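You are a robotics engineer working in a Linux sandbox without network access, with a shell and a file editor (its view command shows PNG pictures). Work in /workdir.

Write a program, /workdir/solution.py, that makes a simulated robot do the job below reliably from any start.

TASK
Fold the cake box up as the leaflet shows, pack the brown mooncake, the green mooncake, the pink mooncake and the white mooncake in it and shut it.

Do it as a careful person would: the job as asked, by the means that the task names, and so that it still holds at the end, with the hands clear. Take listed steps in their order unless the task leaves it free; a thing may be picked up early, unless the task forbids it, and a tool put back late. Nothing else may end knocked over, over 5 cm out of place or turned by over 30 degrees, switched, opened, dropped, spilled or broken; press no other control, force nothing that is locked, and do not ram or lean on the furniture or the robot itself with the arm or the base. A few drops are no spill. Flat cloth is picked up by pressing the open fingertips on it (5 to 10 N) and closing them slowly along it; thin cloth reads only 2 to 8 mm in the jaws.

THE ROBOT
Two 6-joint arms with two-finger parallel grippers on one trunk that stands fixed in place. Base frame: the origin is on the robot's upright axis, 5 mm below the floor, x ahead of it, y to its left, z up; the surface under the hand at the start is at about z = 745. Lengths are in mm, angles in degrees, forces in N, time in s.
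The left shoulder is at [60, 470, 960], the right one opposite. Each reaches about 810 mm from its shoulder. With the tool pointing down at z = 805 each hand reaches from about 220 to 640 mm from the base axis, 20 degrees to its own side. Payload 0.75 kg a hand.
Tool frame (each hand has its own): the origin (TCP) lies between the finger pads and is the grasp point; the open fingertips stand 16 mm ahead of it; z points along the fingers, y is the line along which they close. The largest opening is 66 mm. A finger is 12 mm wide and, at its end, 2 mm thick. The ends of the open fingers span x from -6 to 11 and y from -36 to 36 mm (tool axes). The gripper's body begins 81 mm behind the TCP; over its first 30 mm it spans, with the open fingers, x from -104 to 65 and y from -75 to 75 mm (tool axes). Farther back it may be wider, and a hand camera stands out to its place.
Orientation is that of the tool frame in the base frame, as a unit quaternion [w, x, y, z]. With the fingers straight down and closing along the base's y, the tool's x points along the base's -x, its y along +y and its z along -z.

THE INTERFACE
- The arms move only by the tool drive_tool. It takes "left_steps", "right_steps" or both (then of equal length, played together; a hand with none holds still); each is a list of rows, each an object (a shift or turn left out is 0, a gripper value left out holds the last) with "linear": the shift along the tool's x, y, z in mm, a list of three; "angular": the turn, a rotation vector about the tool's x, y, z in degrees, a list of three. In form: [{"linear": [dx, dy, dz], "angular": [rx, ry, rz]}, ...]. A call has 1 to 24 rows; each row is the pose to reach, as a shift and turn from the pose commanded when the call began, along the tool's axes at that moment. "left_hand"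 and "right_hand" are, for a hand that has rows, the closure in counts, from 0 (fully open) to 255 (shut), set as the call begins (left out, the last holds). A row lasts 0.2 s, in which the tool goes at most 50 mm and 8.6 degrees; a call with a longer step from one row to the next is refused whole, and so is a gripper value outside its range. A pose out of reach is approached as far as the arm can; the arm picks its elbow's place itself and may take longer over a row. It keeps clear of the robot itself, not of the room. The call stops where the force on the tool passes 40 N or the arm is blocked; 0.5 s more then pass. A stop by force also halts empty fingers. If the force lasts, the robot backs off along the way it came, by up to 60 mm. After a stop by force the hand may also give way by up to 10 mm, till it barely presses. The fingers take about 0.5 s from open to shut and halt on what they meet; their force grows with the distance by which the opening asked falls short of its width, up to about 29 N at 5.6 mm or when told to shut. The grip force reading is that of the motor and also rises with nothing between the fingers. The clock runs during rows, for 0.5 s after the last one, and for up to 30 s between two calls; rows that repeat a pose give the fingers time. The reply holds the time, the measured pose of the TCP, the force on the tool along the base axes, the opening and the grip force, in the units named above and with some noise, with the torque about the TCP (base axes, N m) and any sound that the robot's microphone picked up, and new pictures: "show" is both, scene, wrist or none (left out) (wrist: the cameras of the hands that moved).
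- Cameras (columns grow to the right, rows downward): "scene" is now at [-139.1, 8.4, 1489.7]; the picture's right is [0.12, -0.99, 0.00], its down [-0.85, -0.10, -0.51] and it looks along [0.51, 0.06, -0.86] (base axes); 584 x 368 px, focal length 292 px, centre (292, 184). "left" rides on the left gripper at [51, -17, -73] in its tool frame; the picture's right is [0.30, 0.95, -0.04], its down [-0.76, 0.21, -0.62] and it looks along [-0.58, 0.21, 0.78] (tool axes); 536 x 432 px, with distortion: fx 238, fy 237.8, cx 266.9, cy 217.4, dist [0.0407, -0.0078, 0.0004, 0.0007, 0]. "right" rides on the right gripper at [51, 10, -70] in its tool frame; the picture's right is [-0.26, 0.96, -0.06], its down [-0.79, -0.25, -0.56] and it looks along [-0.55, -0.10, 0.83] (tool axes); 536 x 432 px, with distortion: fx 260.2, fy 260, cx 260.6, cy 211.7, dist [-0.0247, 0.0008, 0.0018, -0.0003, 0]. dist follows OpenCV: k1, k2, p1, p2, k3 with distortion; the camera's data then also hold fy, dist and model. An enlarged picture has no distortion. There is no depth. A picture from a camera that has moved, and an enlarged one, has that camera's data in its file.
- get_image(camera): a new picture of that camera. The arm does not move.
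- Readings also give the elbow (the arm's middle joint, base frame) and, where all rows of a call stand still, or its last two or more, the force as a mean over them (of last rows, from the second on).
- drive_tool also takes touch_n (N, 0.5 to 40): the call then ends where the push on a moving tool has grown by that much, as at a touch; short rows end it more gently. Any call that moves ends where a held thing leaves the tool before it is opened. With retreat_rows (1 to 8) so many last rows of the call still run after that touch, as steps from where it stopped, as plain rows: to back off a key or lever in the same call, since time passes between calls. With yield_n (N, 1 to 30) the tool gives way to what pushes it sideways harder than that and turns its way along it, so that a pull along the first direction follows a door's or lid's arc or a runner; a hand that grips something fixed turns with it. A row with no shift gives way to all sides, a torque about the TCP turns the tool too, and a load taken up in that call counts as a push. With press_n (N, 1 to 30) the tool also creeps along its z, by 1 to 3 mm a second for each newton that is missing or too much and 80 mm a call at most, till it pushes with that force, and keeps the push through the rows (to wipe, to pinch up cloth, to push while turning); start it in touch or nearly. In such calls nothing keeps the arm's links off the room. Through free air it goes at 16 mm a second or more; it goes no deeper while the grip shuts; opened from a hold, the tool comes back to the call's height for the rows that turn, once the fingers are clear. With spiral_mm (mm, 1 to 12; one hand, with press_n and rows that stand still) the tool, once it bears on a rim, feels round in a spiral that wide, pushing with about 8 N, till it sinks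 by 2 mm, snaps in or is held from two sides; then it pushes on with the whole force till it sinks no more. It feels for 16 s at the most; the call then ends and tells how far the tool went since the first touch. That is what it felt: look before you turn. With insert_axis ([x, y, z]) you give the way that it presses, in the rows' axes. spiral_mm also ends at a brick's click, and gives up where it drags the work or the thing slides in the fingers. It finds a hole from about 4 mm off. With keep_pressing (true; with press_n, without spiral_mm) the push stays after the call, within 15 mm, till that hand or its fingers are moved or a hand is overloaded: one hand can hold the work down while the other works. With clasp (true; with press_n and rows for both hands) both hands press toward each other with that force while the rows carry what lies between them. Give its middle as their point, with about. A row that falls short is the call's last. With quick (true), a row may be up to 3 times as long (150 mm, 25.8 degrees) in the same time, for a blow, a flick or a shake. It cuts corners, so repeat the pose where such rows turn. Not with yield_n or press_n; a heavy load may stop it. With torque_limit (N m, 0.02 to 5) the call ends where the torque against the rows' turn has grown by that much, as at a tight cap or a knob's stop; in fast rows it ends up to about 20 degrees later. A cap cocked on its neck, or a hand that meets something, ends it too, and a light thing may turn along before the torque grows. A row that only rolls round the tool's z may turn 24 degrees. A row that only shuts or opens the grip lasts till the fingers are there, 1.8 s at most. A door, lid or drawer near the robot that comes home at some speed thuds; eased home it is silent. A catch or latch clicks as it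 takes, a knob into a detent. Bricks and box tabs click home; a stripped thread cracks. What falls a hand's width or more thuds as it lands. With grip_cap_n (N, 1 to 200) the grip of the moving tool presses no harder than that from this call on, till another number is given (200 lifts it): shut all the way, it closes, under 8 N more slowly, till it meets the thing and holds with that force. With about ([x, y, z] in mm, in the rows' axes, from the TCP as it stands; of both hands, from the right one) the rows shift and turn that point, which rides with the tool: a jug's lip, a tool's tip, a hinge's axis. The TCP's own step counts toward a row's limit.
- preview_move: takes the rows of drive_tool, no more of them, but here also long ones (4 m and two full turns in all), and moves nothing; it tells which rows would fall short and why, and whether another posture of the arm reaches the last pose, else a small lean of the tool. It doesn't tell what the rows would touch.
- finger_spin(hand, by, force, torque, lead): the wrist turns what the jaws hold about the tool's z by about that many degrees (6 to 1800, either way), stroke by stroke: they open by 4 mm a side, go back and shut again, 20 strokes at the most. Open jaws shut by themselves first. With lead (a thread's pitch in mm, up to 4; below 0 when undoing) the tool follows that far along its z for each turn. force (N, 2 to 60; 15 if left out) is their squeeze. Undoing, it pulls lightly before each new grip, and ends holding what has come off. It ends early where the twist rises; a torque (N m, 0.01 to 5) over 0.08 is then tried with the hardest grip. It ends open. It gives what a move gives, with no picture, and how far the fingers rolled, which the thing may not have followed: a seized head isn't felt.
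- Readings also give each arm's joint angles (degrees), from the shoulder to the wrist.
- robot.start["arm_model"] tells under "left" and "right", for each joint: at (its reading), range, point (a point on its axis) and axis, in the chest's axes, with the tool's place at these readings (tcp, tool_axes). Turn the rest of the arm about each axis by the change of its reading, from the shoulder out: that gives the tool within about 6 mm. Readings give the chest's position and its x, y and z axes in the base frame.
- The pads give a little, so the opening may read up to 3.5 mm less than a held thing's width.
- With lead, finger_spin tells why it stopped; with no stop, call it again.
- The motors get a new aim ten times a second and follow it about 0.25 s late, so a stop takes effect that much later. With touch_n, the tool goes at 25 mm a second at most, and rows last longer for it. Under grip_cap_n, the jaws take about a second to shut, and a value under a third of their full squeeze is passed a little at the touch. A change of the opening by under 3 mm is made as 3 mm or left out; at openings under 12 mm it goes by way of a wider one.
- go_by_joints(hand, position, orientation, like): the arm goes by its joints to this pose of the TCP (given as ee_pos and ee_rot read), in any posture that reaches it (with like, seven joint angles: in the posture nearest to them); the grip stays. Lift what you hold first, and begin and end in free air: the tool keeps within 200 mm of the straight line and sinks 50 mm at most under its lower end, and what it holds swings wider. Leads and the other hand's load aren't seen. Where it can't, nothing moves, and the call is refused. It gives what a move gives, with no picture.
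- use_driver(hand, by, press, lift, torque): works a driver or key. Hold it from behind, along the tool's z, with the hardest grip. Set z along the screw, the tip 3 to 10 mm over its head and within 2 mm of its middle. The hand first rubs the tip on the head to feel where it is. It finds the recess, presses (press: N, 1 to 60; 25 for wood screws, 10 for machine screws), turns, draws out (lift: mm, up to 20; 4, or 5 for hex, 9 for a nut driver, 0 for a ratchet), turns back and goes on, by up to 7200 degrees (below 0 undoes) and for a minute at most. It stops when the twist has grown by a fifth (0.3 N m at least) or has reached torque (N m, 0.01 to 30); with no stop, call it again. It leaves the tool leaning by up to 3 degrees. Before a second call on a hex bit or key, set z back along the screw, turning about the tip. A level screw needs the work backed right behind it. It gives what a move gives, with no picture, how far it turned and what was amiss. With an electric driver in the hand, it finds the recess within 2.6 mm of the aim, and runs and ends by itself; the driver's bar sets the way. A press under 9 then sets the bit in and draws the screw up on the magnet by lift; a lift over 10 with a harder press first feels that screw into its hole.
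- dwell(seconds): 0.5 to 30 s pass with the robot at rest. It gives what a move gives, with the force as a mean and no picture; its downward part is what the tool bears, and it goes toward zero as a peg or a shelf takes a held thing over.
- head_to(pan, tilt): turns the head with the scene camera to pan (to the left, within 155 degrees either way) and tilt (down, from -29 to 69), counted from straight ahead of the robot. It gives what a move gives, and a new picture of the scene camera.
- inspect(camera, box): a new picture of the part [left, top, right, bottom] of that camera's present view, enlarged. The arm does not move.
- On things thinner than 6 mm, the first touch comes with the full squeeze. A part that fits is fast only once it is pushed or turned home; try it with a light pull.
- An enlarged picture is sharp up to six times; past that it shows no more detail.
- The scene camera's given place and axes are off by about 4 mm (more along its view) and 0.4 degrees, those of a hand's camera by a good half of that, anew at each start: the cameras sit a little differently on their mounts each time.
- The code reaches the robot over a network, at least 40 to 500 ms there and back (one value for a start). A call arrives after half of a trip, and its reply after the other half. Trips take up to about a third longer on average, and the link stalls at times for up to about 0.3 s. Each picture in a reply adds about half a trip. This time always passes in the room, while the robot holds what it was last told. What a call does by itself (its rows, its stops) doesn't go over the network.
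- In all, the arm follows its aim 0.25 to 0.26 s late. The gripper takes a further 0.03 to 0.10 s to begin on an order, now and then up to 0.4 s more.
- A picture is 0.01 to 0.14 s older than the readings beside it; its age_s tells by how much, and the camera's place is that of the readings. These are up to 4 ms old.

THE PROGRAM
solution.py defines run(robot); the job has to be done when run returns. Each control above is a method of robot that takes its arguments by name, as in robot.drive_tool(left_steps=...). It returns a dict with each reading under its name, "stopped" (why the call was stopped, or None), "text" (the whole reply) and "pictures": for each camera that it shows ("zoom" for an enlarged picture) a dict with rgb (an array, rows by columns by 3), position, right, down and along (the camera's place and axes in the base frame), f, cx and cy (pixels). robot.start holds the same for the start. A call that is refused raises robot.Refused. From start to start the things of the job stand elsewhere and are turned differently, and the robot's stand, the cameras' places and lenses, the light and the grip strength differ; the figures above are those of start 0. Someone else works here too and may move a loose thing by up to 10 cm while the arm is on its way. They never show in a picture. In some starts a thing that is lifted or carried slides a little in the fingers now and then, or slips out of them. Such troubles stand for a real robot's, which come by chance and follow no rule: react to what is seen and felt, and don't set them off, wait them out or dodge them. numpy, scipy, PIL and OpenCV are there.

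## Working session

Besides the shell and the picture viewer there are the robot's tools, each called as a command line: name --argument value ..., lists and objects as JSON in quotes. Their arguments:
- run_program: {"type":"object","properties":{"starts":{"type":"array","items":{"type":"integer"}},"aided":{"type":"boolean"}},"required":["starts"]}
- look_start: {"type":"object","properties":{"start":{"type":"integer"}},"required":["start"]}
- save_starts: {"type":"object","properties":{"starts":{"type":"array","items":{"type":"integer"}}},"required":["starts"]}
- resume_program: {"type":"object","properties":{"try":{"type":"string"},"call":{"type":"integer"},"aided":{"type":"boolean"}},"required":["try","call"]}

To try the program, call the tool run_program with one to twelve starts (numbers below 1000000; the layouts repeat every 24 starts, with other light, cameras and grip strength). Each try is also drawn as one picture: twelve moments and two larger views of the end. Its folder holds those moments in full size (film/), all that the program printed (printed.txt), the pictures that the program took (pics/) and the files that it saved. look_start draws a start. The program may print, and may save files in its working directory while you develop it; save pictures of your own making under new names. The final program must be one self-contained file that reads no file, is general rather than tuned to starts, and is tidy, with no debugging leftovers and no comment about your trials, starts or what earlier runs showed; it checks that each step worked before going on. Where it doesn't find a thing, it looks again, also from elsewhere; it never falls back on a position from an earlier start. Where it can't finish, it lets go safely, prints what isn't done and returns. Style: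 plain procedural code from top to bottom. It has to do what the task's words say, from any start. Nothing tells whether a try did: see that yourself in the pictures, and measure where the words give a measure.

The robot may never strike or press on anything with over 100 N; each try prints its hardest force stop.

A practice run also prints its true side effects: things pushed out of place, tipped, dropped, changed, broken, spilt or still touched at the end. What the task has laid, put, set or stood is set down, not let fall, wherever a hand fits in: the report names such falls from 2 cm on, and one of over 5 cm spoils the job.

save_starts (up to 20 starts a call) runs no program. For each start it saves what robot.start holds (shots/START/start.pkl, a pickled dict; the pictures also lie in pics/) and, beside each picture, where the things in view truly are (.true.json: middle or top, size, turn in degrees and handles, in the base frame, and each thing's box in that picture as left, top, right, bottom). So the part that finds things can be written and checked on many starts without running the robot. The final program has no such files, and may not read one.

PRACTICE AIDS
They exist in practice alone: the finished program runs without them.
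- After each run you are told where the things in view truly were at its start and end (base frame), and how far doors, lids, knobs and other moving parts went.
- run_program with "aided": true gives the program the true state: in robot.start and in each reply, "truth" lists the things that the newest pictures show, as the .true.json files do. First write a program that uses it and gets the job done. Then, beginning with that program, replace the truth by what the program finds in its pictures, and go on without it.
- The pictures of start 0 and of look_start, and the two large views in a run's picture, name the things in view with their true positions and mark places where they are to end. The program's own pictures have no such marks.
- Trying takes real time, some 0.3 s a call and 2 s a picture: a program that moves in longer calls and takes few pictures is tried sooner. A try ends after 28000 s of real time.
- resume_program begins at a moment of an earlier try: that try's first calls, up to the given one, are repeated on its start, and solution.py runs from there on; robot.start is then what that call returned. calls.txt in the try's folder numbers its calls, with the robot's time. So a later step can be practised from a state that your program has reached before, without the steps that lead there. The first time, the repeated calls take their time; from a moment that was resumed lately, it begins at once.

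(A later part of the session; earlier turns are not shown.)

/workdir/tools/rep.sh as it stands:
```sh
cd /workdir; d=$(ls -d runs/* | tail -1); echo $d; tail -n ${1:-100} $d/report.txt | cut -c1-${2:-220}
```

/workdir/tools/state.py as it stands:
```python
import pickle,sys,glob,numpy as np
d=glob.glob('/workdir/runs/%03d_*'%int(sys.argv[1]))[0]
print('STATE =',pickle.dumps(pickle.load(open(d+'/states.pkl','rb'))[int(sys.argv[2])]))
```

```bash
cd /workdir; sh /workdir/tools/rep.sh 60
```

```text
runs/036_start13
270 pinch    LS84 RS77 LF82 RF87 LB88 RB92 | box -2,-3,-2 y-1 t0 | r 1.0,-154.8,-1.4 e 1.0,-3.1,0.7 g63/6 F 1.6,0.5,11.6
271 roll     LS84 RS77 LF82 RF87 LB88 RB92 WT13 IW40 | box -2,-3,-2 y-1 t0 | r 1.5,-146.5,19.8 e 1.5,-1.5,-1.5 g55/8 F 2.9,2.5,11.5
274 back     LS84 RS77 LF82 RF87 LB88 RB92 WT3 IW16 | box -2,-2,-2 y-1 t0 | r 1.3,-157.4,0.3 e 1.3,-2.9,1.3 g65/0 F -0.4,-0.5,0.3
276 pinch    LS84 RS77 LF82 RF87 LB88 RB92 WT3 IW16 | box -2,-3,-2 y-1 t0 | r 1.2,-154.9,-0.0 e 1.2,-8.1,1.0 g56/9 F 1.3,-1.3,10.6
277 roll     LS84 RS77 LF82 RF87 LB88 RB92 WT7 IW62 | box -2,-3,-2 y-1 t0 | r 2.1,-145.6,17.7 e 2.1,-3.4,-1.2 g49/8 F 2.7,1.7,9.5
280 back     LS84 RS77 LF82 RF87 LB88 RB92 WT4 IW30 | box -1,-1,-2 y-1 t0 | r 1.8,-158.4,0.3 e 1.8,-3.9,1.3 g65/0 F -0.9,-1.0,1.2
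287 pinch    LS84 RS77 LF82 RF87 LB88 RB92 WT15 IW71 | box -2,-3,-2 y-2 t0 | r 1.4,-133.5,0.0 e 1.4,-9.0,1.0 g10/11 F 1.3,-1.2,11.0
288 roll     LS84 RS77 LF82 RF87 LB88 RB92 WT51 IW74 | box -2,-3,-2 y-2 t0 | r 1.7,-132.8,3.4 e 1.7,-7.2,0.5 g6/8 F 1.5,-0.6,7.6
291 back     LS84 RS77 LF81 RF87 LB88 RB92 WT24 IW40 | box -2,3,-2 y-1 t0 | r 1.7,-137.7,0.1 e 1.7,-3.3,1.1 g25/0 F -1.2,-1.4,3.1
294 see      LS84 RS77 LF81 RF87 LB88 RB92 WT24 IW40 | box -2,4,-2 y-1 t0 | r -2.6,-135.7,89.0 e -2.6,-1.1,-1.0 g66/0 F 1.0,1.0,-7.7
298 hold     LS84 RS77 LF81 RF87 LB88 RB92 WT24 IW40 | box 1,-1,-2 y-1 t0 | l 0.1,37.0,2.7 e 0.1,2.0,0.7 g0/13 F -3.8,5.1,19.6
299 see      LS84 RS77 LF81 RF87 LB88 RB92 WT24 IW40 | box 1,-1,-2 y-1 t0 | l 0.1,37.0,2.7 e 0.1,2.0,0.7 g0/13 F -3.8,5.1,19.6
303 low      LS84 RS77 LF81 RF87 LB88 RB92 WT24 IW40 | box 0,-0,-2 y-1 t0 | r -0.9,-131.2,22.3 e -0.9,-2.9,-1.0 g66/0 F 0.2,-0.3,0.3
305 in       LS84 RS77 LF81 RF87 LB88 RB92 WT24 IW40 | box -0,1,-2 y-1 t0 | r -2.0,-109.7,22.6 e -2.0,-1.4,-0.2 g66/0 F -0.2,-0.3,-1.9
307 under    LS84 RS77 LF81 RF87 LB88 RB92 FW5 WT24 IW40 | box -0,1,-2 y-1 t0 | r 3.7,-103.0,21.7 e 3.7,-9.7,-2.2 g66/0 F -1.9,-5.5,-0.3
309 a45      LS84 RS77 LF81 RF87 LB88 RB92 FW30 WT24 IW40 | box -0,1,-2 y-1 t0 | r 4.1,-95.4,43.4 e 4.1,-12.8,-6.7 g66/0 F -4.2,-9.0,-4.6
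311 a90      LS82 RS77 LF86 RF87 LB88 RB92 FW72 WT24 IW40 | box -0,1,-2 y-1 t0 | r 6.1,-70.5,64.5 e 6.1,-9.8,-3.1 g66/0 F -2.5,-6.9,-0.9
313 g56 74   LS82 RS77 LF87 RF87 LB88 RB92 FW78 WT24 IW40 | box -0,1,-2 y-1 t0 | r 5.8,-69.4,63.4 e 5.8,-7.3,-2.1 g56/1 F -0.8,-3.8,-1.9
315 g46 78   LS82 RS77 LF88 RF88 LB88 RB92 FW83 WT24 IW40 | box -0,1,-2 y-1 t0 | r 5.1,-69.0,61.4 e 5.1,-4.1,0.0 g46/0 F -0.0,-1.9,-1.2
317 g42 83   LS82 RS77 LF88 RF87 LB88 RB92 FW82 WT28 IW43 | box -0,1,-2 y-1 t0 | r 4.0,-68.9,56.4 e 4.0,-5.7,0.1 g42/0 F -0.1,-2.3,-0.0
319 g42 80   LS82 RS78 LF91 RF98 LB88 RB92 FW89 WT32 IW53 | box -0,1,-2 y-1 t0 | r 4.3,-60.6,51.7 e 4.3,-1.7,4.7 g42/1 F 1.7,0.8,0.9
321 g36 49   LS82 RS81 LF106 RF104 LB88 RB92 FW92 WT32 IW62 | box -0,1,-2 y-1 t0 | r 4.7,-58.0,49.9 e 4.7,2.4,15.3 g36/0 F 0.4,-0.4,7.0
323 g31 22   LS82 RS82 LF103 RF102 LB88 RB92 FW92 WT29 IW69 | box -0,1,-2 y-1 t0 | r 5.5,-58.4,49.3 e 5.5,4.3,20.9 g34/7 F -0.5,-2.2,16.0
325 g25 20   LS82 RS82 LF100 RF99 LB88 RB92 FW90 WT26 IW77 | box 1,2,-2 y-1 t0 | r 7.2,-61.5,49.5 e 7.2,4.1,26.1 g28/8 F 0.4,-1.7,16.3
327 g18 23   LS85 RS85 LF91 RF91 LB88 RB92 FW89 WT43 IW94 | box 1,2,-2 y-1 t0 | r 9.6,-67.0,42.0 e 9.6,2.1,22.1 g20/4 F 0.6,-1.7,12.9
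329 g12 28   LS86 RS86 LF90 RF90 LB88 RB92 FW89 WT42 IW107 | box 1,2,-2 y-1 t0 | r 10.1,-68.8,40.4 e 10.1,3.3,22.9 g16/12 F 1.2,-1.4,13.9
331 g8 28    LS87 RS87 LF90 RF90 LB88 RB92 FW90 WT44 IW114 | box 1,2,-2 y-1 t0 | r 10.0,-69.8,39.7 e 10.0,3.3,22.2 g13/13 F 1.4,-0.8,12.7
333 g0 28    LS87 RS87 LF90 RF90 LB88 RB92 FW90 WT47 IW123 | box 1,2,-2 y-1 t0 | r 10.0,-70.6,38.7 e 10.0,2.5,21.2 g10/23 F 1.5,-0.7,12.0
334 held     LS88 RS88 LF90 RF90 LB88 RB92 FW90 WT55 IW122 | box 1,2,-2 y-1 t0 | r 10.1,-70.9,37.6 e 10.1,2.2,20.1 g9/23 F 1.0,-1.4,11.0
336 open     LS88 RS88 LF90 RF90 LB88 RB92 FW88 WT44 IW109 | box 1,2,-2 y-1 t0 | r 1.8,-68.5,23.6 e 1.8,4.6,6.1 g30/0 F 1.0,1.2,1.7
338 see      LS88 RS88 LF89 RF89 LB86 RB92 FW83 WT36 IW92 | box -7,-12,-2 y-3 t0 | r -12.4,-83.2,44.6 e -14.2,-14.7,-45.4 g30/0 F -2.1,-2.5,-29.0
```

```bash
cd /workdir && ls && cat dev/lib0.py && cat dev/lib1.py
```

```text
dev
pics
runs
shots
solution.py
start0
tools
import pickle
import numpy as np
import cv2
from scipy.spatial.transform import Rotation as Rot
np.set_printoptions(suppress=True, precision=1, linewidth=200)

HANDS = ("left", "right")
SIDE = {"left": 1.0, "right": -1.0}
S = {"cmd": {}, "last": None, "log": [], "truth": {}, "n": 0}


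def unit(v):
    v = np.asarray(v, float)
    return v / np.linalg.norm(v)


def rot(axis, deg):
    return Rot.from_rotvec(unit(axis) * np.radians(deg)).as_matrix()


def pose(R, p):
    T = np.eye(4)
    T[:3, :3] = R
    T[:3, 3] = p
    return T


def read_pose(r, h):
    w, x, y, z = r[h + "_ee_rot"]
    return pose(Rot.from_quat([x, y, z, w]).as_matrix(), r[h + "_ee_pos"])


X, Y, Z = np.eye(3)
TOOL0 = np.array([[0, 0, 1.], [0, 1, 0], [-1, 0, 0]])


def fk(h, q):
    s = SIDE[h]
    R1 = rot(Z, -s * q[0])
    R2 = R1 @ rot(Y, q[1])
    R3 = R2 @ rot(Y, q[2] - 90)
    R6 = R3 @ rot(X, -s * q[3]) @ rot(Y, q[4]) @ rot(X, -s * q[5])
    sh = np.array([60, 470 * s, 960.])
    el = sh + R2 @ [59.55, 0, 300]
    wr = el + R3 @ [300, 0, 0]
    return pose(R6 @ TOOL0, wr + R6 @ [199.7, 0, 0]), el, wr


def ik(h, T):
    s = SIDE[h]
    w = T[:3, 3] - 199.7 * T[:3, 2] - [60, 470 * s, 960.]
    az = np.degrees(np.arctan2(w[1], w[0]))
    d = np.linalg.norm(w)
    a, b = 305.85, 300.0
    dd = min(d, a + b - 1e-3)
    elev = np.degrees(np.arcsin(w[2] / d))
    al = np.degrees(np.arccos((a * a + dd * dd - b * b) / (2 * a * dd)))
    be = np.degrees(np.arccos((b * b + dd * dd - a * a) / (2 * b * dd)))
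    q1 = 90 - (elev + al) - 11.227
    q2 = 90 - (elev - be) - q1
    M = (rot(Z, az) @ rot(Y, q1 + q2 - 90)).T @ T[:3, :3] @ TOOL0.T
    q4 = np.degrees(np.arccos(np.clip(M[0, 0], -1, 1)))
    q3 = np.degrees(np.arctan2(M[1, 0], -M[2, 0]))
    q5 = np.degrees(np.arctan2(M[0, 1], M[0, 2]))
    return np.array([-s * az, q1, q2, -s * q3, q4, -s * q5]), d


def joints(r, h):
    q = r[h + "_joint angles"]
    return np.array([q[0], q[1], q[3], q[4], q[5], q[6]])


def note(r, tag=""):
    S["n"] += 1
    if "left_ee_pos" in r:
        S["last"] = r
    for t in r.get("truth") or []:
        S["truth"][t["name"].replace("cake box ", "")] = dict(t, n=S["n"])
    S["log"].append(dict(n=S["n"], tag=tag, cmd={h: S["cmd"][h].copy() for h in S["cmd"]}, r={k: v for k, v in r.items() if k != "pictures"},
                         pics={k: {a: b for a, b in v.items()} for k, v in (r.get("pictures") or {}).items()}))
    return r


def dump():
    pickle.dump(S["log"], open("log.pkl", "wb"))


def begin(robot):
    S["robot"] = robot
    for h in HANDS:
        S["cmd"][h] = read_pose(robot.start, h)
    S["n"] = -1
    note(robot.start)


def between(A, B, u):
    rv = Rot.from_matrix(A[:3, :3].T @ B[:3, :3]).as_rotvec()
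    return pose(A[:3, :3] @ Rot.from_rotvec(rv * u).as_matrix(), A[:3, 3] + u * (B[:3, 3] - A[:3, 3]))


def apart(A, B):
    return np.linalg.norm(A[:3, 3] - B[:3, 3]), np.degrees(Rot.from_matrix(A[:3, :3].T @ B[:3, :3]).magnitude())


def move(left=None, right=None, lgap=None, rgap=None, mm=40, deg=8, hold=0, show=None, tag="", **kw):
    ways = {h: (w if isinstance(w, list) else [w]) for h, w in (("left", left), ("right", right)) if w is not None}
    gaps = {h: g for h, g in (("left", lgap), ("right", rgap)) if g is not None}
    for h in gaps:
        ways.setdefault(h, [S["cmd"][h]])
    n = max(len(w) for w in ways.values())
    ways = {h: [S["cmd"][h]] + w + [w[-1]] * (n - len(w)) for h, w in ways.items()}
    rows = {h: [] for h in ways}
    for i in range(n):
        k = 1
        for w in ways.values():
            d, a = apart(w[i], w[i + 1])
            k = max(k, int(np.ceil(d / mm)), int(np.ceil(a / deg)))
        for h, w in ways.items():
            rows[h] += [between(w[i], w[i + 1], (j + 1) / k) for j in range(k)]
    for h in rows:
        rows[h] += [rows[h][-1]] * hold
    total = len(next(iter(rows.values())))
    for i in range(0, total, 24):
        args = dict(kw)
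        for h in rows:
            inv = np.linalg.inv(S["cmd"][h])
            ds = [inv @ T for T in rows[h][i:i + 24]]
            args[h + "_steps"] = [{"linear": D[:3, 3].tolist(), "angular": np.degrees(Rot.from_matrix(D[:3, :3]).as_rotvec()).tolist()} for D in ds]
            if h in gaps:
                args[h + "_hand"] = int(round(255 * (1 - np.clip(gaps[h] / 66, 0, 1))))
        if show and i + 24 >= total:
            args["show"] = show
        r = S["robot"].drive_tool(**args)
        for h in rows:
            S["cmd"][h] = rows[h][i:i + 24][-1]
        note(r, tag)
        if "out of reach" in r["text"]:
            r["stopped"] = [l for l in r["text"].split("\n") if "out of reach" in l][0]
        if r["stopped"]:
            print("STOPPED", S["n"], tag, r["stopped"].replace("; the commanded pose is now the measured one", ""))
            break
    return r


def project(cam, P):
    d = np.asarray(P, float) - cam["position"]
    z = d @ cam["along"]
    return np.stack([cam["cx"] + cam["f"] * (d @ cam["right"]) / z, cam["cy"] + cam["f"] * (d @ cam["down"]) / z], -1)


def zoom(P, half, tag=""):
    cam = S["scene"]
    c = project(cam, P)
    w = half * cam["f"] / ((np.asarray(P) - cam["position"]) @ cam["along"])
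    b = [int(max(0, c[0] - w)), int(max(0, c[1] - w * .63)), int(min(584, c[0] + w)), int(min(368, c[1] + w * .63))]
    return note(S["robot"].inspect(camera="scene", box=b), tag)


def head_at(P):
    d = np.asarray(P) - [-135, 0, 1495]
    r = note(S["robot"].head_to(pan=float(np.degrees(np.arctan2(d[1], d[0]))), tilt=float(np.degrees(np.arctan2(-d[2], np.hypot(d[0], d[1]))))), "head")
    S["scene"] = r["pictures"]["scene"]
    return r


def axes(z, y):
    z = unit(z)
    x = unit(np.cross(y, z))
    return np.stack([x, np.cross(z, x), z], 1)


DOWN = axes(-Z, Y)

TIP = pose(np.eye(3), [2.5, 0, 16])
OFFS = {416: ([-0.72, -0.14, 0.02, 1.65, 0.66, 3.93], [-0.23, -0.36, 0.03, 0.82, 0.44, 1.11], (416.3, 22.2, 752.2), 14.15),
        433: ([0.51, 0.34, -0.38, -1.91, 0.54, 0.38], [0.75, 0.18, -0.14, -1.66, -0.21, -4.45], (433.4, 75.6, 743.8), 19.97)}
OFF = {}
KP = np.array([65, 255, 240, 78, 37, 10.4])
SHORT = {'left side': 'LS', 'right side': 'RS', 'left front ear': 'LF', 'right front ear': 'RF', 'left back ear': 'LB', 'right back ear': 'RB', 'front wall': 'FW', 'wall top': 'WT',
         'inner wall': 'IW', 'back wall': 'BW', 'lid': 'LID', 'left lid wing': 'LW', 'right lid wing': 'RW', 'lid flap': 'FL'}


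def tool(az, tilt, roll):
    return rot(Z, az) @ rot(Y, -tilt) @ DOWN @ rot(Z, roll)


def quat(R):
    x, y, z, w = Rot.from_matrix(R).as_quat()
    return [w, x, y, z]


def read_q(h):
    r = S['last']
    q = joints(r, h)
    return ik(h, pose(between(read_pose(r, h), fk(h, q)[0], .5)[:3, :3], r[h + '_ee_pos']))[0]


def tip(h):
    return fk(h, read_q(h) + OFF[h])[0] @ TIP


def band(h, q):
    T, el, wr = fk(h, q)
    u = rot(Z, -SIDE[h] * q[0])[:, 0]
    e, f, t = (el - [60, 470 * SIDE[h], 0]) @ u, (wr - el) @ u, (T[:3, 3] - wr) @ u
    return (np.array([-.31, -.05 + .0013 * e + .0007 * f, .08, -.1, -.05 + .0015 * t, -.28]),
            np.array([.31, .2 + .005 * e + .0026 * f + .001 * t, .62 + .0013 * f, .1, .18 + .0015 * t, .22]))


def jac(h, q):
    p = (fk(h, q)[0] @ TIP)[:3, 3]
    return np.stack([((fk(h, q + e * .01)[0] @ TIP)[:3, 3] - p) / np.radians(.01) / 1000 for e in np.eye(6)], 1)


def load(h):
    q = read_q(h)
    e = q - ik(h, S['cmd'][h])[0]
    return e - np.clip(e, *band(h, q))


def felt(h):
    q = read_q(h)
    w = np.array([.15, 2.5, 1.5, .3, .15, 1])
    return np.linalg.lstsq(jac(h, q).T / w[:, None], np.radians(load(h)) * KP / w, rcond=None)[0]


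def sync(h, lift=0):
    T = read_pose(S['last'], h)
    T[2, 3] += lift
    r = S['robot'].go_by_joints(hand=h, position=T[:3, 3].tolist(), orientation=quat(T[:3, :3]))
    S['cmd'][h] = T
    note(r, 'sync')


def setup(robot, key=None):
    begin(robot)
    l, r, c, yaw = OFFS[key or int(S['truth']['cake box']['centre'][0])]
    OFF.update(left=np.array(l), right=np.array(r))
    S['B'] = pose(rot(Z, yaw), c)
    for h in HANDS:
        sync(h, 10)


def boxpose():
    b = S['truth']['cake box']
    return pose(rot(Z, b['yaw']), [b['centre'][0], b['centre'][1], S['B'][2, 3]])


def report(tag):
    r = S['last']
    b = S['truth']['cake box']
    s = f"{S['n']:3d} {tag:8s} " + ' '.join(f"{v}{S['truth'][k]['now']:.0f}" + ('' if S['truth'][k]['n'] == S['n'] else '?') for k, v in SHORT.items() if k in S['truth'] and abs(S['truth'][k]['now']) > .5)
    f = lambda v, n=1: ','.join(f'{x:.{n}f}' for x in v)
    s += f" | box {f(at(np.linalg.inv(S['B']), b['centre']), 0)} y{b['yaw']:.0f} t{b['tilt']}"
    for h in HANDS:
        p = at(np.linalg.inv(S['B']), tip(h)[:3, 3])
        if p[2] < 200 and h in S.get('moved', HANDS):
            s += f" | {h[0]} {f(p)} e {f((tip(h)[:3, 3] - S['want'][h][:3, 3]) @ S['B'][:3, :3])} g{r[h + '_finger_gap']:.0f}/{r[h + '_grip_force']:.0f} F {f(felt(h) @ S['B'][:3, :3])}"
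    snd = [l for l in r['text'].split('\n') if 'sound' in l or 'heard' in l]
    with open('report.txt', 'a') as f:
        print(s, *snd, file=f)


def go(left=None, right=None, tag='', joint=False, look=False, mm=30, deg=6, keep=0, push={}, **kw):
    ways = {h: [S['B'] @ T for T in (w if isinstance(w, list) else [w])] for h, w in (("left", left), ("right", right)) if w is not None}
    S.setdefault('want', {})
    S['moved'] = list(ways) + [h for h in HANDS if kw.get(h[0] + 'gap') is not None]
    n = max([len(w) for w in ways.values()] + [0])
    ways = {h: [tip(h)] + w + [w[-1]] * (n - len(w)) for h, w in ways.items()}
    qs = {h: [] for h in ways}
    toq = lambda h, T: ik(h, T @ np.linalg.inv(TIP))[0] - OFF[h]
    for i in range(n):
        k = 1
        for h, w in ways.items():
            d, a = apart(w[i], w[i + 1])
            if joint:
                a = max(a, np.abs(toq(h, w[i]) - toq(h, w[i + 1])).max())
            k = max(k, int(np.ceil(d / mm)), int(np.ceil(a / deg)))
        for h, w in ways.items():
            for j in range(k):
                u = (j + 1) / k
                qs[h].append(toq(h, w[i]) * (1 - u) + toq(h, w[i + 1]) * u if joint else toq(h, between(w[i], w[i + 1], u)))
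    a = {}
    old = S.setdefault('push', {h: np.zeros(3) for h in HANDS})
    new = {h: S['B'][:3, :3] @ push.get(h, np.zeros(3)) for h in ways}
    ramp = int(np.ceil(max([np.linalg.norm(new[h] - old[h]) / 4 for h in ways] + [1])))
    for h in ways:
        qs[h] += [qs[h][-1]] * (ramp - len(qs[h]))
        S['want'][h] = ways[h][-1]
        for T in ways[h][1:]:
            q, d = ik(h, T @ np.linalg.inv(TIP))
            if d > 600 or abs(q[5]) > 172 or abs(q[3]) > 172 or q[4] > 124 or q[4] < 15:
                print('  LIMIT', h, q, d)
                break
        q0 = read_q(h)
        lo, hi = band(h, q0)
        s = np.clip((hi - (q0 - ik(h, S['cmd'][h])[0])) / (hi - lo), 0, 1)
        extra = load(h) * keep
        a[h] = []
        for j, q in enumerate(qs[h]):
            s = np.clip(s + (q - q0) / .15, 0, 1)
            q0 = q
            lo, hi = band(h, q)
            ff = np.degrees(jac(h, q).T @ (old[h] + (new[h] - old[h]) * min(1, (j + 1) / ramp)) / KP)
            a[h].append(fk(h, q - (hi + np.clip(s + ff / .3, 0, 1) * (lo - hi)) - extra + ff)[0])
    old.update(new)
    r = move(tag=tag, **a, mm=48, deg=8.4, **kw)
    if r['stopped'] and 'left the tool' in r['stopped']:
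        for h in S['moved']:
            S['cmd'][h] = read_pose(r, h)
            S['dirty' + h] = True
            old[h] = np.zeros(3)
    elif r['stopped']:
        dump()
        raise RuntimeError('stopped')
    if look:
        zoom(at(S['B'], S.get('eye', [0, 0, 20])), S.get('wide', 230))
    if tag:
        report(tag)
    return r


def P(R, x, y, z, fy=0):
    return pose(R, np.array([x, y, z]) - fy * R[:, 1])


def peek(h, p, half, tag='peek'):
    cam = S['robot'].start['pictures'].get(h) or S['cam' + h]
    M = S.setdefault('M' + h, np.linalg.inv(read_pose(S['robot'].start, h)) @ cam_pose(cam))
    C = tip(h) @ np.linalg.inv(TIP) @ M
    W = at(S['B'], p)
    c = pixels(cam, C, W)
    w = max(36, half * cam['f'] / ((W - C[:3, 3]) @ C[:3, 2]))
    c = np.clip(c, [w, w * .8], [536 - w, 432 - w * .8])
    return note(S['robot'].inspect(camera=h, box=[int(v) for v in (c[0] - w, c[1] - w * .8, c[0] + w, c[1] + w * .8)]), tag)
```

```bash
cd /workdir && cat dev/lib2.py && cat dev/lib3.py && cat dev/e15.py && cat tools/mk.sh
```

```text
PIV = {'left side': (-86.5, 0), 'right side': (86.5, 0), 'front wall': (0, -76.6), 'back wall': (0, 76.6)}


def boxpose():
    T = S['truth']
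    n = T['cake box']['n']
    a, b = [0j], [complex(*T['cake box']['centre'][:2])]
    piv = dict(PIV)
    if abs(T['back wall']['now']) < 3 and abs(T['lid']['now']) < 3:
        piv.update({'lid': (0, 127.5), 'lid flap': (0, 271)})
    for k, v in piv.items():
        if k in T and T[k]['n'] == n:
            a.append(complex(*v)); b.append(complex(*T[k]['pivot'][:2]))
    a, b = np.array(a), np.array(b)
    g = np.angle(((b - b.mean()) * np.conj(a - a.mean())).sum() + 3000 * np.exp(1j * np.radians(T['cake box']['yaw'])))
    o = b.mean() - a.mean() * np.exp(1j * g)
    return pose(rot(Z, np.degrees(g)), [o.real, o.imag, S['B'][2, 3]])


def yaw(B):
    return np.degrees(np.arctan2(B[1, 0], B[0, 0]))


def ang(n):
    return S['truth'][n]['now']


def gap(h):
    return S['last'][h + '_finger_gap']


def here(h):
    return np.linalg.inv(S['B']) @ tip(h)


def see(tag='see'):
    for h in HANDS:
        if S.get('dirty' + h) and here(h)[2, 3] > 60:
            sync(h, 10)
            S['dirty' + h] = False
    zoom(at(S['B'], S.get('eye', [0, 60, 20])), S.get('wide', 280), 'see')
    report(tag)
    S['B'] = boxpose()
    if 'push' in S: save()


def wait(s, tag=''):
    note(S['robot'].dwell(seconds=s))
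    if tag:
        report(tag)


def best_roll(h, R, p):
    return min([R, R @ rot(Z, 180)], key=lambda R: abs(ik(h, S['B'] @ pose(R, p))[0][5]))


def one(h):
    def G(T=None, g=None, push=None, **kw):
        if g is not None:
            kw[h[0] + 'gap'] = g
        if push is not None:
            kw['push'] = {h: np.array([0, 0, -push])}
        return go(**{h: T}, **kw)
    return G


def rise(h, z=90, **kw):
    T = here(h)
    if T[2, 3] < z - 5:
        T[2, 3] = z
        one(h)(T, **kw)


def park(h):
    rise(h, 120)
    s = SIDE[h]
    one(h)(np.linalg.inv(S['B']) @ pose(DOWN, [330, 520 * s, 960]), joint=True, mm=45, deg=8)


def drag(x, y, spot=(0, 40), h='left'):
    G = one(h)
    for k in range(3):
        d = np.r_[at(np.linalg.inv(S['B']), [x, y, 0])[:2], 0]
        if np.linalg.norm(d) < 8:
            return
        p = np.r_[spot, 0.]
        R = best_roll(h, DOWN, p)
        rise(h, g=66)
        G(pose(R, p + 90 * Z), joint=True, g=66)
        G(pose(R, p + 5 * Z), mm=20)
        G(pose(R, p - Z), mm=2, push=3)
        G(pose(R, p - Z + d + 6 * unit(d)), mm=10, push=6)
        T = here(h)
        G(T, push=3)
        rise(h)
        see('dragged')


def recover(h):
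    S['cmd'][h] = read_pose(S['last'], h)
    S['push'][h] = np.zeros(3)
    T = here(h)
    one(h)([T @ pose(np.eye(3), [0, 0, -6])], g=min(66, gap(h) + 6))
    one(h)([T @ pose(np.eye(3), [0, 0, -45])], g=min(66, gap(h) + 25))
    rise(h)
    sync(h, 10)


def flap(h, name, hinge, out, L, goal, most=158):
    G = one(h)
    H = np.array([*hinge, 0.])
    out = np.array([*out, 0.])
    ax = np.cross(out, Z)
    R0 = best_roll(h, axes(-Z, out), H)

    def Q(rho, a, g, z):
        M = rot(ax, rho)
        return pose(M @ R0, H - a * out + Z * (z + 1.7 * np.sin(np.radians(max(rho, 0)))) + M @ out * g / 2)

    def arc(r0, r1, a, g, z=-1):
        return [Q(u, a, g, z) for u in np.linspace(r0, r1, int(abs(r1 - r0) / 7) + 2)[1:]]

    def land(rho, a, g, clear, press):
        rise(h)
        G(Q(rho, a - clear, g, 80), joint=True, g=g, grip_cap_n=200, mm=45, deg=8)
        G([Q(rho, a - clear, g, 20), Q(rho, a, g, 5)], mm=20)
        G(Q(rho, a, g, -1), mm=2, push=1)
        if press:
            G(Q(rho, a, g, -1), push=press)

    def lift(th):
        flat = th < 10
        a = 6
        wide = min(66, a + L + 4)
        land(-2.2 * flat, a, wide, 0 if flat else 2, 16 if flat else 12)
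        for stage in range(5):
            g = gap(h)
            while g > 0 and gap(h) < g + 3:
                g = max(g - 9, 0)
                G(Q(-2.2 * flat, a, g + 4, -1), g=g, grip_cap_n=10, push=16 if flat else 12)
            g = gap(h)
            report('pinch')
            top = 42 if g > 12 else 35
            G([Q(u, a, g, -1) for u in (-1, 0, 1.5, 3.5)] + arc(3.5, top, a, g), g=max(0, g - 14), push=16 if flat else 14, deg=3.3, hold=7, tag='roll')
            done = gap(h) < g - 11 or gap(h) < 12
            g = gap(h)
            G(Q(top, a, g + 8, -1), g=min(66, g + 5), push=2)
            G(Q(top, a, min(wide, g + 16), -1), g=min(wide, g + 12), push=2)
            G(arc(top, 0, a, min(wide, g + 20)), g=min(wide, g + 20), push=2, deg=8.3, tag='back')
            flat = False
            if done:
                break
        G(Q(0, a, gap(h), 4))
        G(Q(0, a, gap(h), 90), g=66, mm=20)

    def overfold(th, top):
        a = min(50, 65 - L * np.cos(np.radians(th)))
        press = 12
        land(0, a, 66, 14, press)
        g = 66
        while g > a + 8:
            g = max(g - 9, a + 8)
            G(Q(3, a, g, -1), g=g, push=press)
        G(arc(3, 35, a, g), push=press, deg=5, tag='rolled')
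        n = np.array([np.sin(np.radians(top)), -np.cos(np.radians(top))])
        g1 = (1.5 + a * n[0] - 2.3 * n[1]) / np.sin(np.radians(top - 32))
        for g in np.linspace(g, g1 - 1.5, 5)[1:]:
            G(Q(35, a, g + 1.5, -1), g=g, push=press, tag='close')
        G(Q(32, a, gap(h), -1), push=press, tag=f'th{top:.0f}')
        wait(10, 'held')
        for g in np.linspace(gap(h), a + 12, 6)[1:]:
            G(Q(32, a, g + 3, -1), g=g, push=3)
        G(arc(32, 0, a, g, 3) + [Q(0, a, g, 90)], deg=8.3)

    top = None
    for k in range(8):
        th = ang(name)
        if th > goal - 3:
            return
        try:
            if th < 50:
                lift(th)
            else:
                top = most if top is None else top + (goal - th) * 1.3
                overfold(th, top)
        except RuntimeError:
            recover(h)
        see()


STATES = {}


def save():
    keep = {k: S[k] for k in ('cmd', 'B', 'truth', 'push', 'want', 'n')}
    keep['scene'] = {k: v for k, v in S['scene'].items() if k != 'rgb'}
    for h in HANDS:
        cam = S['robot'].start['pictures'].get(h)
        keep['cam' + h] = S.get('cam' + h) or {k: v for k, v in cam.items() if k != 'rgb'}
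        keep['M' + h] = S['M' + h] if 'M' + h in S else np.linalg.inv(read_pose(S['robot'].start, h)) @ cam_pose(cam)
    STATES[S['n']] = pickle.loads(pickle.dumps((keep, OFF)))
    pickle.dump(STATES, open('states.pkl', 'wb'))


def restore(robot):
    keep, off = pickle.loads(STATE)
    S.update(keep, robot=robot)
    OFF.update(off)
    S['log'] = [None] * (S['n'] + 1)
    wait(.5)

def radial(h, p, tilt, roll=0):
    d = at(S['B'], p) - [60, 470 * SIDE[h], 0]
    return S['B'][:3, :3].T @ tool(np.degrees(np.arctan2(d[1], d[0])), tilt, roll)


def hold(h, x, y, tilt=25, roll=0, press=14):
    G = one(h)
    p = np.array([x, y, 0.])
    R = radial(h, p, tilt, roll)
    dz = 6 * abs(R[2, 0]) + 2 * abs(R[2, 1])
    rise(h)
    G(pose(R, p + 90 * Z), joint=True, g=0, mm=45, deg=8)
    G(pose(R, p + (dz + 5) * Z), mm=20)
    G(pose(R, p + (dz - 1) * Z), mm=2, push=2)
    G(pose(R, p + (dz - 1) * Z), push=press, tag='hold')


def section(R, depth):
    lo = np.array([(x, y, 0) for x in (-6, 6) for y in (-2, 2)]) @ R.T
    hi = np.array([(x, y, -50) for x in (-24.5, 17.5) for y in (-24, 24)]) @ R.T
    return np.r_[lo, lo + (hi - lo) * ((depth - lo[:, 2]) / (hi[:, 2] - lo[:, 2]))[:, None]] * [1, 1, 0]


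def ear(h, name, sx, sy, tops, tilt=25, roll=0, z=30, r=38):
    G = one(h)
    for top in tops:
        H = np.array([86.5 * sx, 73.1 * sy, 0])
        R = radial(h, H, tilt, roll)
        P = section(R, 48 - z)

        def Q(e, off=0, up=0):
            e = np.radians(e)
            d = np.array([-sx * np.sin(e), sy * np.cos(e), 0])
            n = np.array([sx * np.cos(e), sy * np.sin(e), 0])
            return pose(R, H + (r - P[4:].mean(0) @ d) * d + (1.5 + off - (P @ n).min()) * n + (z + up) * Z)
        e0 = ang(name)
        rise(h)
        G(Q(e0, 10, 60), joint=True, g=0, mm=45, deg=8)
        G(Q(e0, 10), mm=20)
        es = np.linspace(e0, top, 13)
        for i in range(0, 12, 3):
            G([Q(e) for e in es[i + 1:i + 4]], mm=6, tag=f'e{es[i+3]:.0f}', look=True)
        wait(5, 'held')
        G([Q(e) for e in np.linspace(top, 65, 5)] + [Q(65, 0, 70)], mm=10)
        see()


def boxpts(x0, x1, y, z0, z1):
    g = np.meshgrid(np.linspace(x0, x1, int((x1 - x0) / 10) + 2), np.linspace(-y, y, int(y / 5) + 2), np.linspace(z0, z1, int((z1 - z0) / 10) + 2))
    return np.stack(g, -1).reshape(-1, 3)


def cloud(h):
    g = gap(h) / 2
    T, el, wr = fk(h, read_q(h))
    P = np.r_[boxpts(-4, 9, g + 2, 6, 16), boxpts(-15, 15, g + 14, -14, -10), boxpts(-28, 28, g + 26, -80, -40), boxpts(-32, 32, max(52, g + 42), -150, -81), boxpts(30, 65, 25, -95, -60), boxpts(-104, -30, 21, -140, -95), boxpts(-25, 25, 30, -225, -150)]
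    return np.r_[at(T, P), np.linspace(el, wr, 20)]


def clearance():
    from scipy.spatial import cKDTree
    return cKDTree(cloud('left')).query(cloud('right'))[0].min()


def ear(h, name, sx, sy, tops, z=33, r=38):
    G = one(h)
    for top in tops:
        H = np.array([86.5 * sx, 73.1 * sy, 0])
        lean = 40 * np.cos(np.radians(ang('left side' if sx < 0 else 'right side')))

        def Q(e, up=0):
            e = np.radians(e)
            d = np.array([-sx * np.sin(e), sy * np.cos(e), 0])
            return leaned(h, pose(axes(-Z, flip * np.cross(Z, d)), H + sx * lean * X + r * d + (z + up + 2 * np.sin(e)) * Z))
        best = []
        for flip in (1, -1):
            best.append(max(abs(ik(h, S['B'] @ Q(e))[0][5]) for e in range(-10, 160, 10)))
        flip = 1 if best[0] < best[1] else -1
        e0 = ang(name)
        rise(h)
        G(Q(e0, 50), joint=True, g=24, mm=45, deg=8)
        G(Q(e0), mm=15)
        G(g=0, grip_cap_n=12, hold=2, tag='grip')
        es = np.linspace(e0, top, 25)
        for i in range(0, 24, 6):
            G([Q(e) for e in es[i + 1:i + 7]], deg=8, tag=f'e{es[i+6]:.0f} {clearance():.0f}', look=True)
        wait(6, 'held')
        G([Q(e) for e in np.linspace(top, 95, 9)], g=12, deg=8)
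        G(Q(95, 60), g=24, mm=15)
        see()


def leaned(h, T, most=578):
    W = S['B'] @ T
    v = W[:3, 3] - [60, 470 * SIDE[h], 0]
    for a in np.arange(0, 60, .5):
        U = pose(rot(np.cross(v, Z), a) @ W[:3, :3], W[:3, 3])
        q, d = ik(h, U @ np.linalg.inv(TIP))
        if d < most and q[1] < 66:
            break
    return np.linalg.inv(S['B']) @ U


def slide(x, y, psi):
    for k in range(3):
        D = np.linalg.inv(S['B']) @ pose(rot(Z, psi), [x, y, S['B'][2, 3]])
        if np.linalg.norm(D[:3, 3]) < 8 and abs(yaw(D)) < 3:
            return
        spot = {'left': (0, 200), 'right': (0, -150)}
        hold('left', *spot['left'], 0, press=4)
        hold('right', *spot['right'], 25, press=4)
        T = {h: here(h) for h in HANDS}
        go(**{h: [pose(T[h][:3, :3], at(between(np.eye(4), D, u), T[h][:3, 3] - Z)) for u in np.linspace(0, 1, 9)[1:]] for h in HANDS}, mm=8, push={h: -4 * Z + 2 * unit(at(D, T[h][:3, 3]) - T[h][:3, 3]) for h in HANDS})
        go(**{h: here(h) for h in HANDS})
        for h in HANDS:
            rise(h)
        see('slid')


def front():
    h = 'right'
    G = one(h)
    H = np.array([0, -76.6, -1.5])
    R0 = best_roll(h, axes(-Z, -Y), H)

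    def Q(o, z, rho, g):
        M = rot(-X, rho)
        return pose(M @ R0, H - o * Y + z * Z + M @ Y * g / 2)
    rise(h)
    G(Q(105, 70, -45, 66), joint=True, g=66, mm=45, deg=8, grip_cap_n=200)
    G(Q(100, 8, -45, 66), mm=20)
    G(Q(75, 1.5, -45, 66), mm=8, tag='low', look=True)
    G(Q(55, 1, -45, 66), mm=4, tag='in', look=True)
    G(Q(40, 2, -45, 66), mm=4, tag='under', look=True)
    A = lambda a, r: (r * np.cos(np.radians(a)) + 1.5 * np.sin(np.radians(a)), r * np.sin(np.radians(a)))
    G([Q(*A(a, 40), -45, 66) for a in (15, 30, 45)], mm=6, tag='a45', look=True)
    G([Q(*A(a, 42), r, 66) for a, r in ((60, -48), (75, -52), (88, -55))], mm=6, tag='a90', look=True)
    for z, rho, g in ((44, -55, 56), (44, -55, 46), (43, -45, 42), (40, -24, 42), (33, -10, 36), (28, -7, 31), (24, -4, 25), (21, -2, 18), (19, 0, 12), (19, 0, 8), (19, 0, 0)):
        G(Q(1.5, z, rho, max(g, 10)), g=g, mm=5, deg=4, tag=f'g{g} {clearance():.0f}', look=True)
    wait(3, 'held')
    G(g=30, hold=3, tag='open', look=True)
    rise(h)
    see()

def run(robot):
    restore(robot)
    S['eye']=[0,-60,30];S['wide']=170
    park('left')
    flap('right','inner wall',(0,-127.5),(0,-1),56,25)
    hold('left',0,35,30)
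    see()
    front()
    dump()
cd /workdir; cat dev/lib0.py dev/vis0.py dev/lib1.py dev/lib2.py dev/lib3.py dev/$1.py > solution.py
if [ -n "$2" ]; then python3 tools/state.py $2 $3 >> solution.py; fi
```

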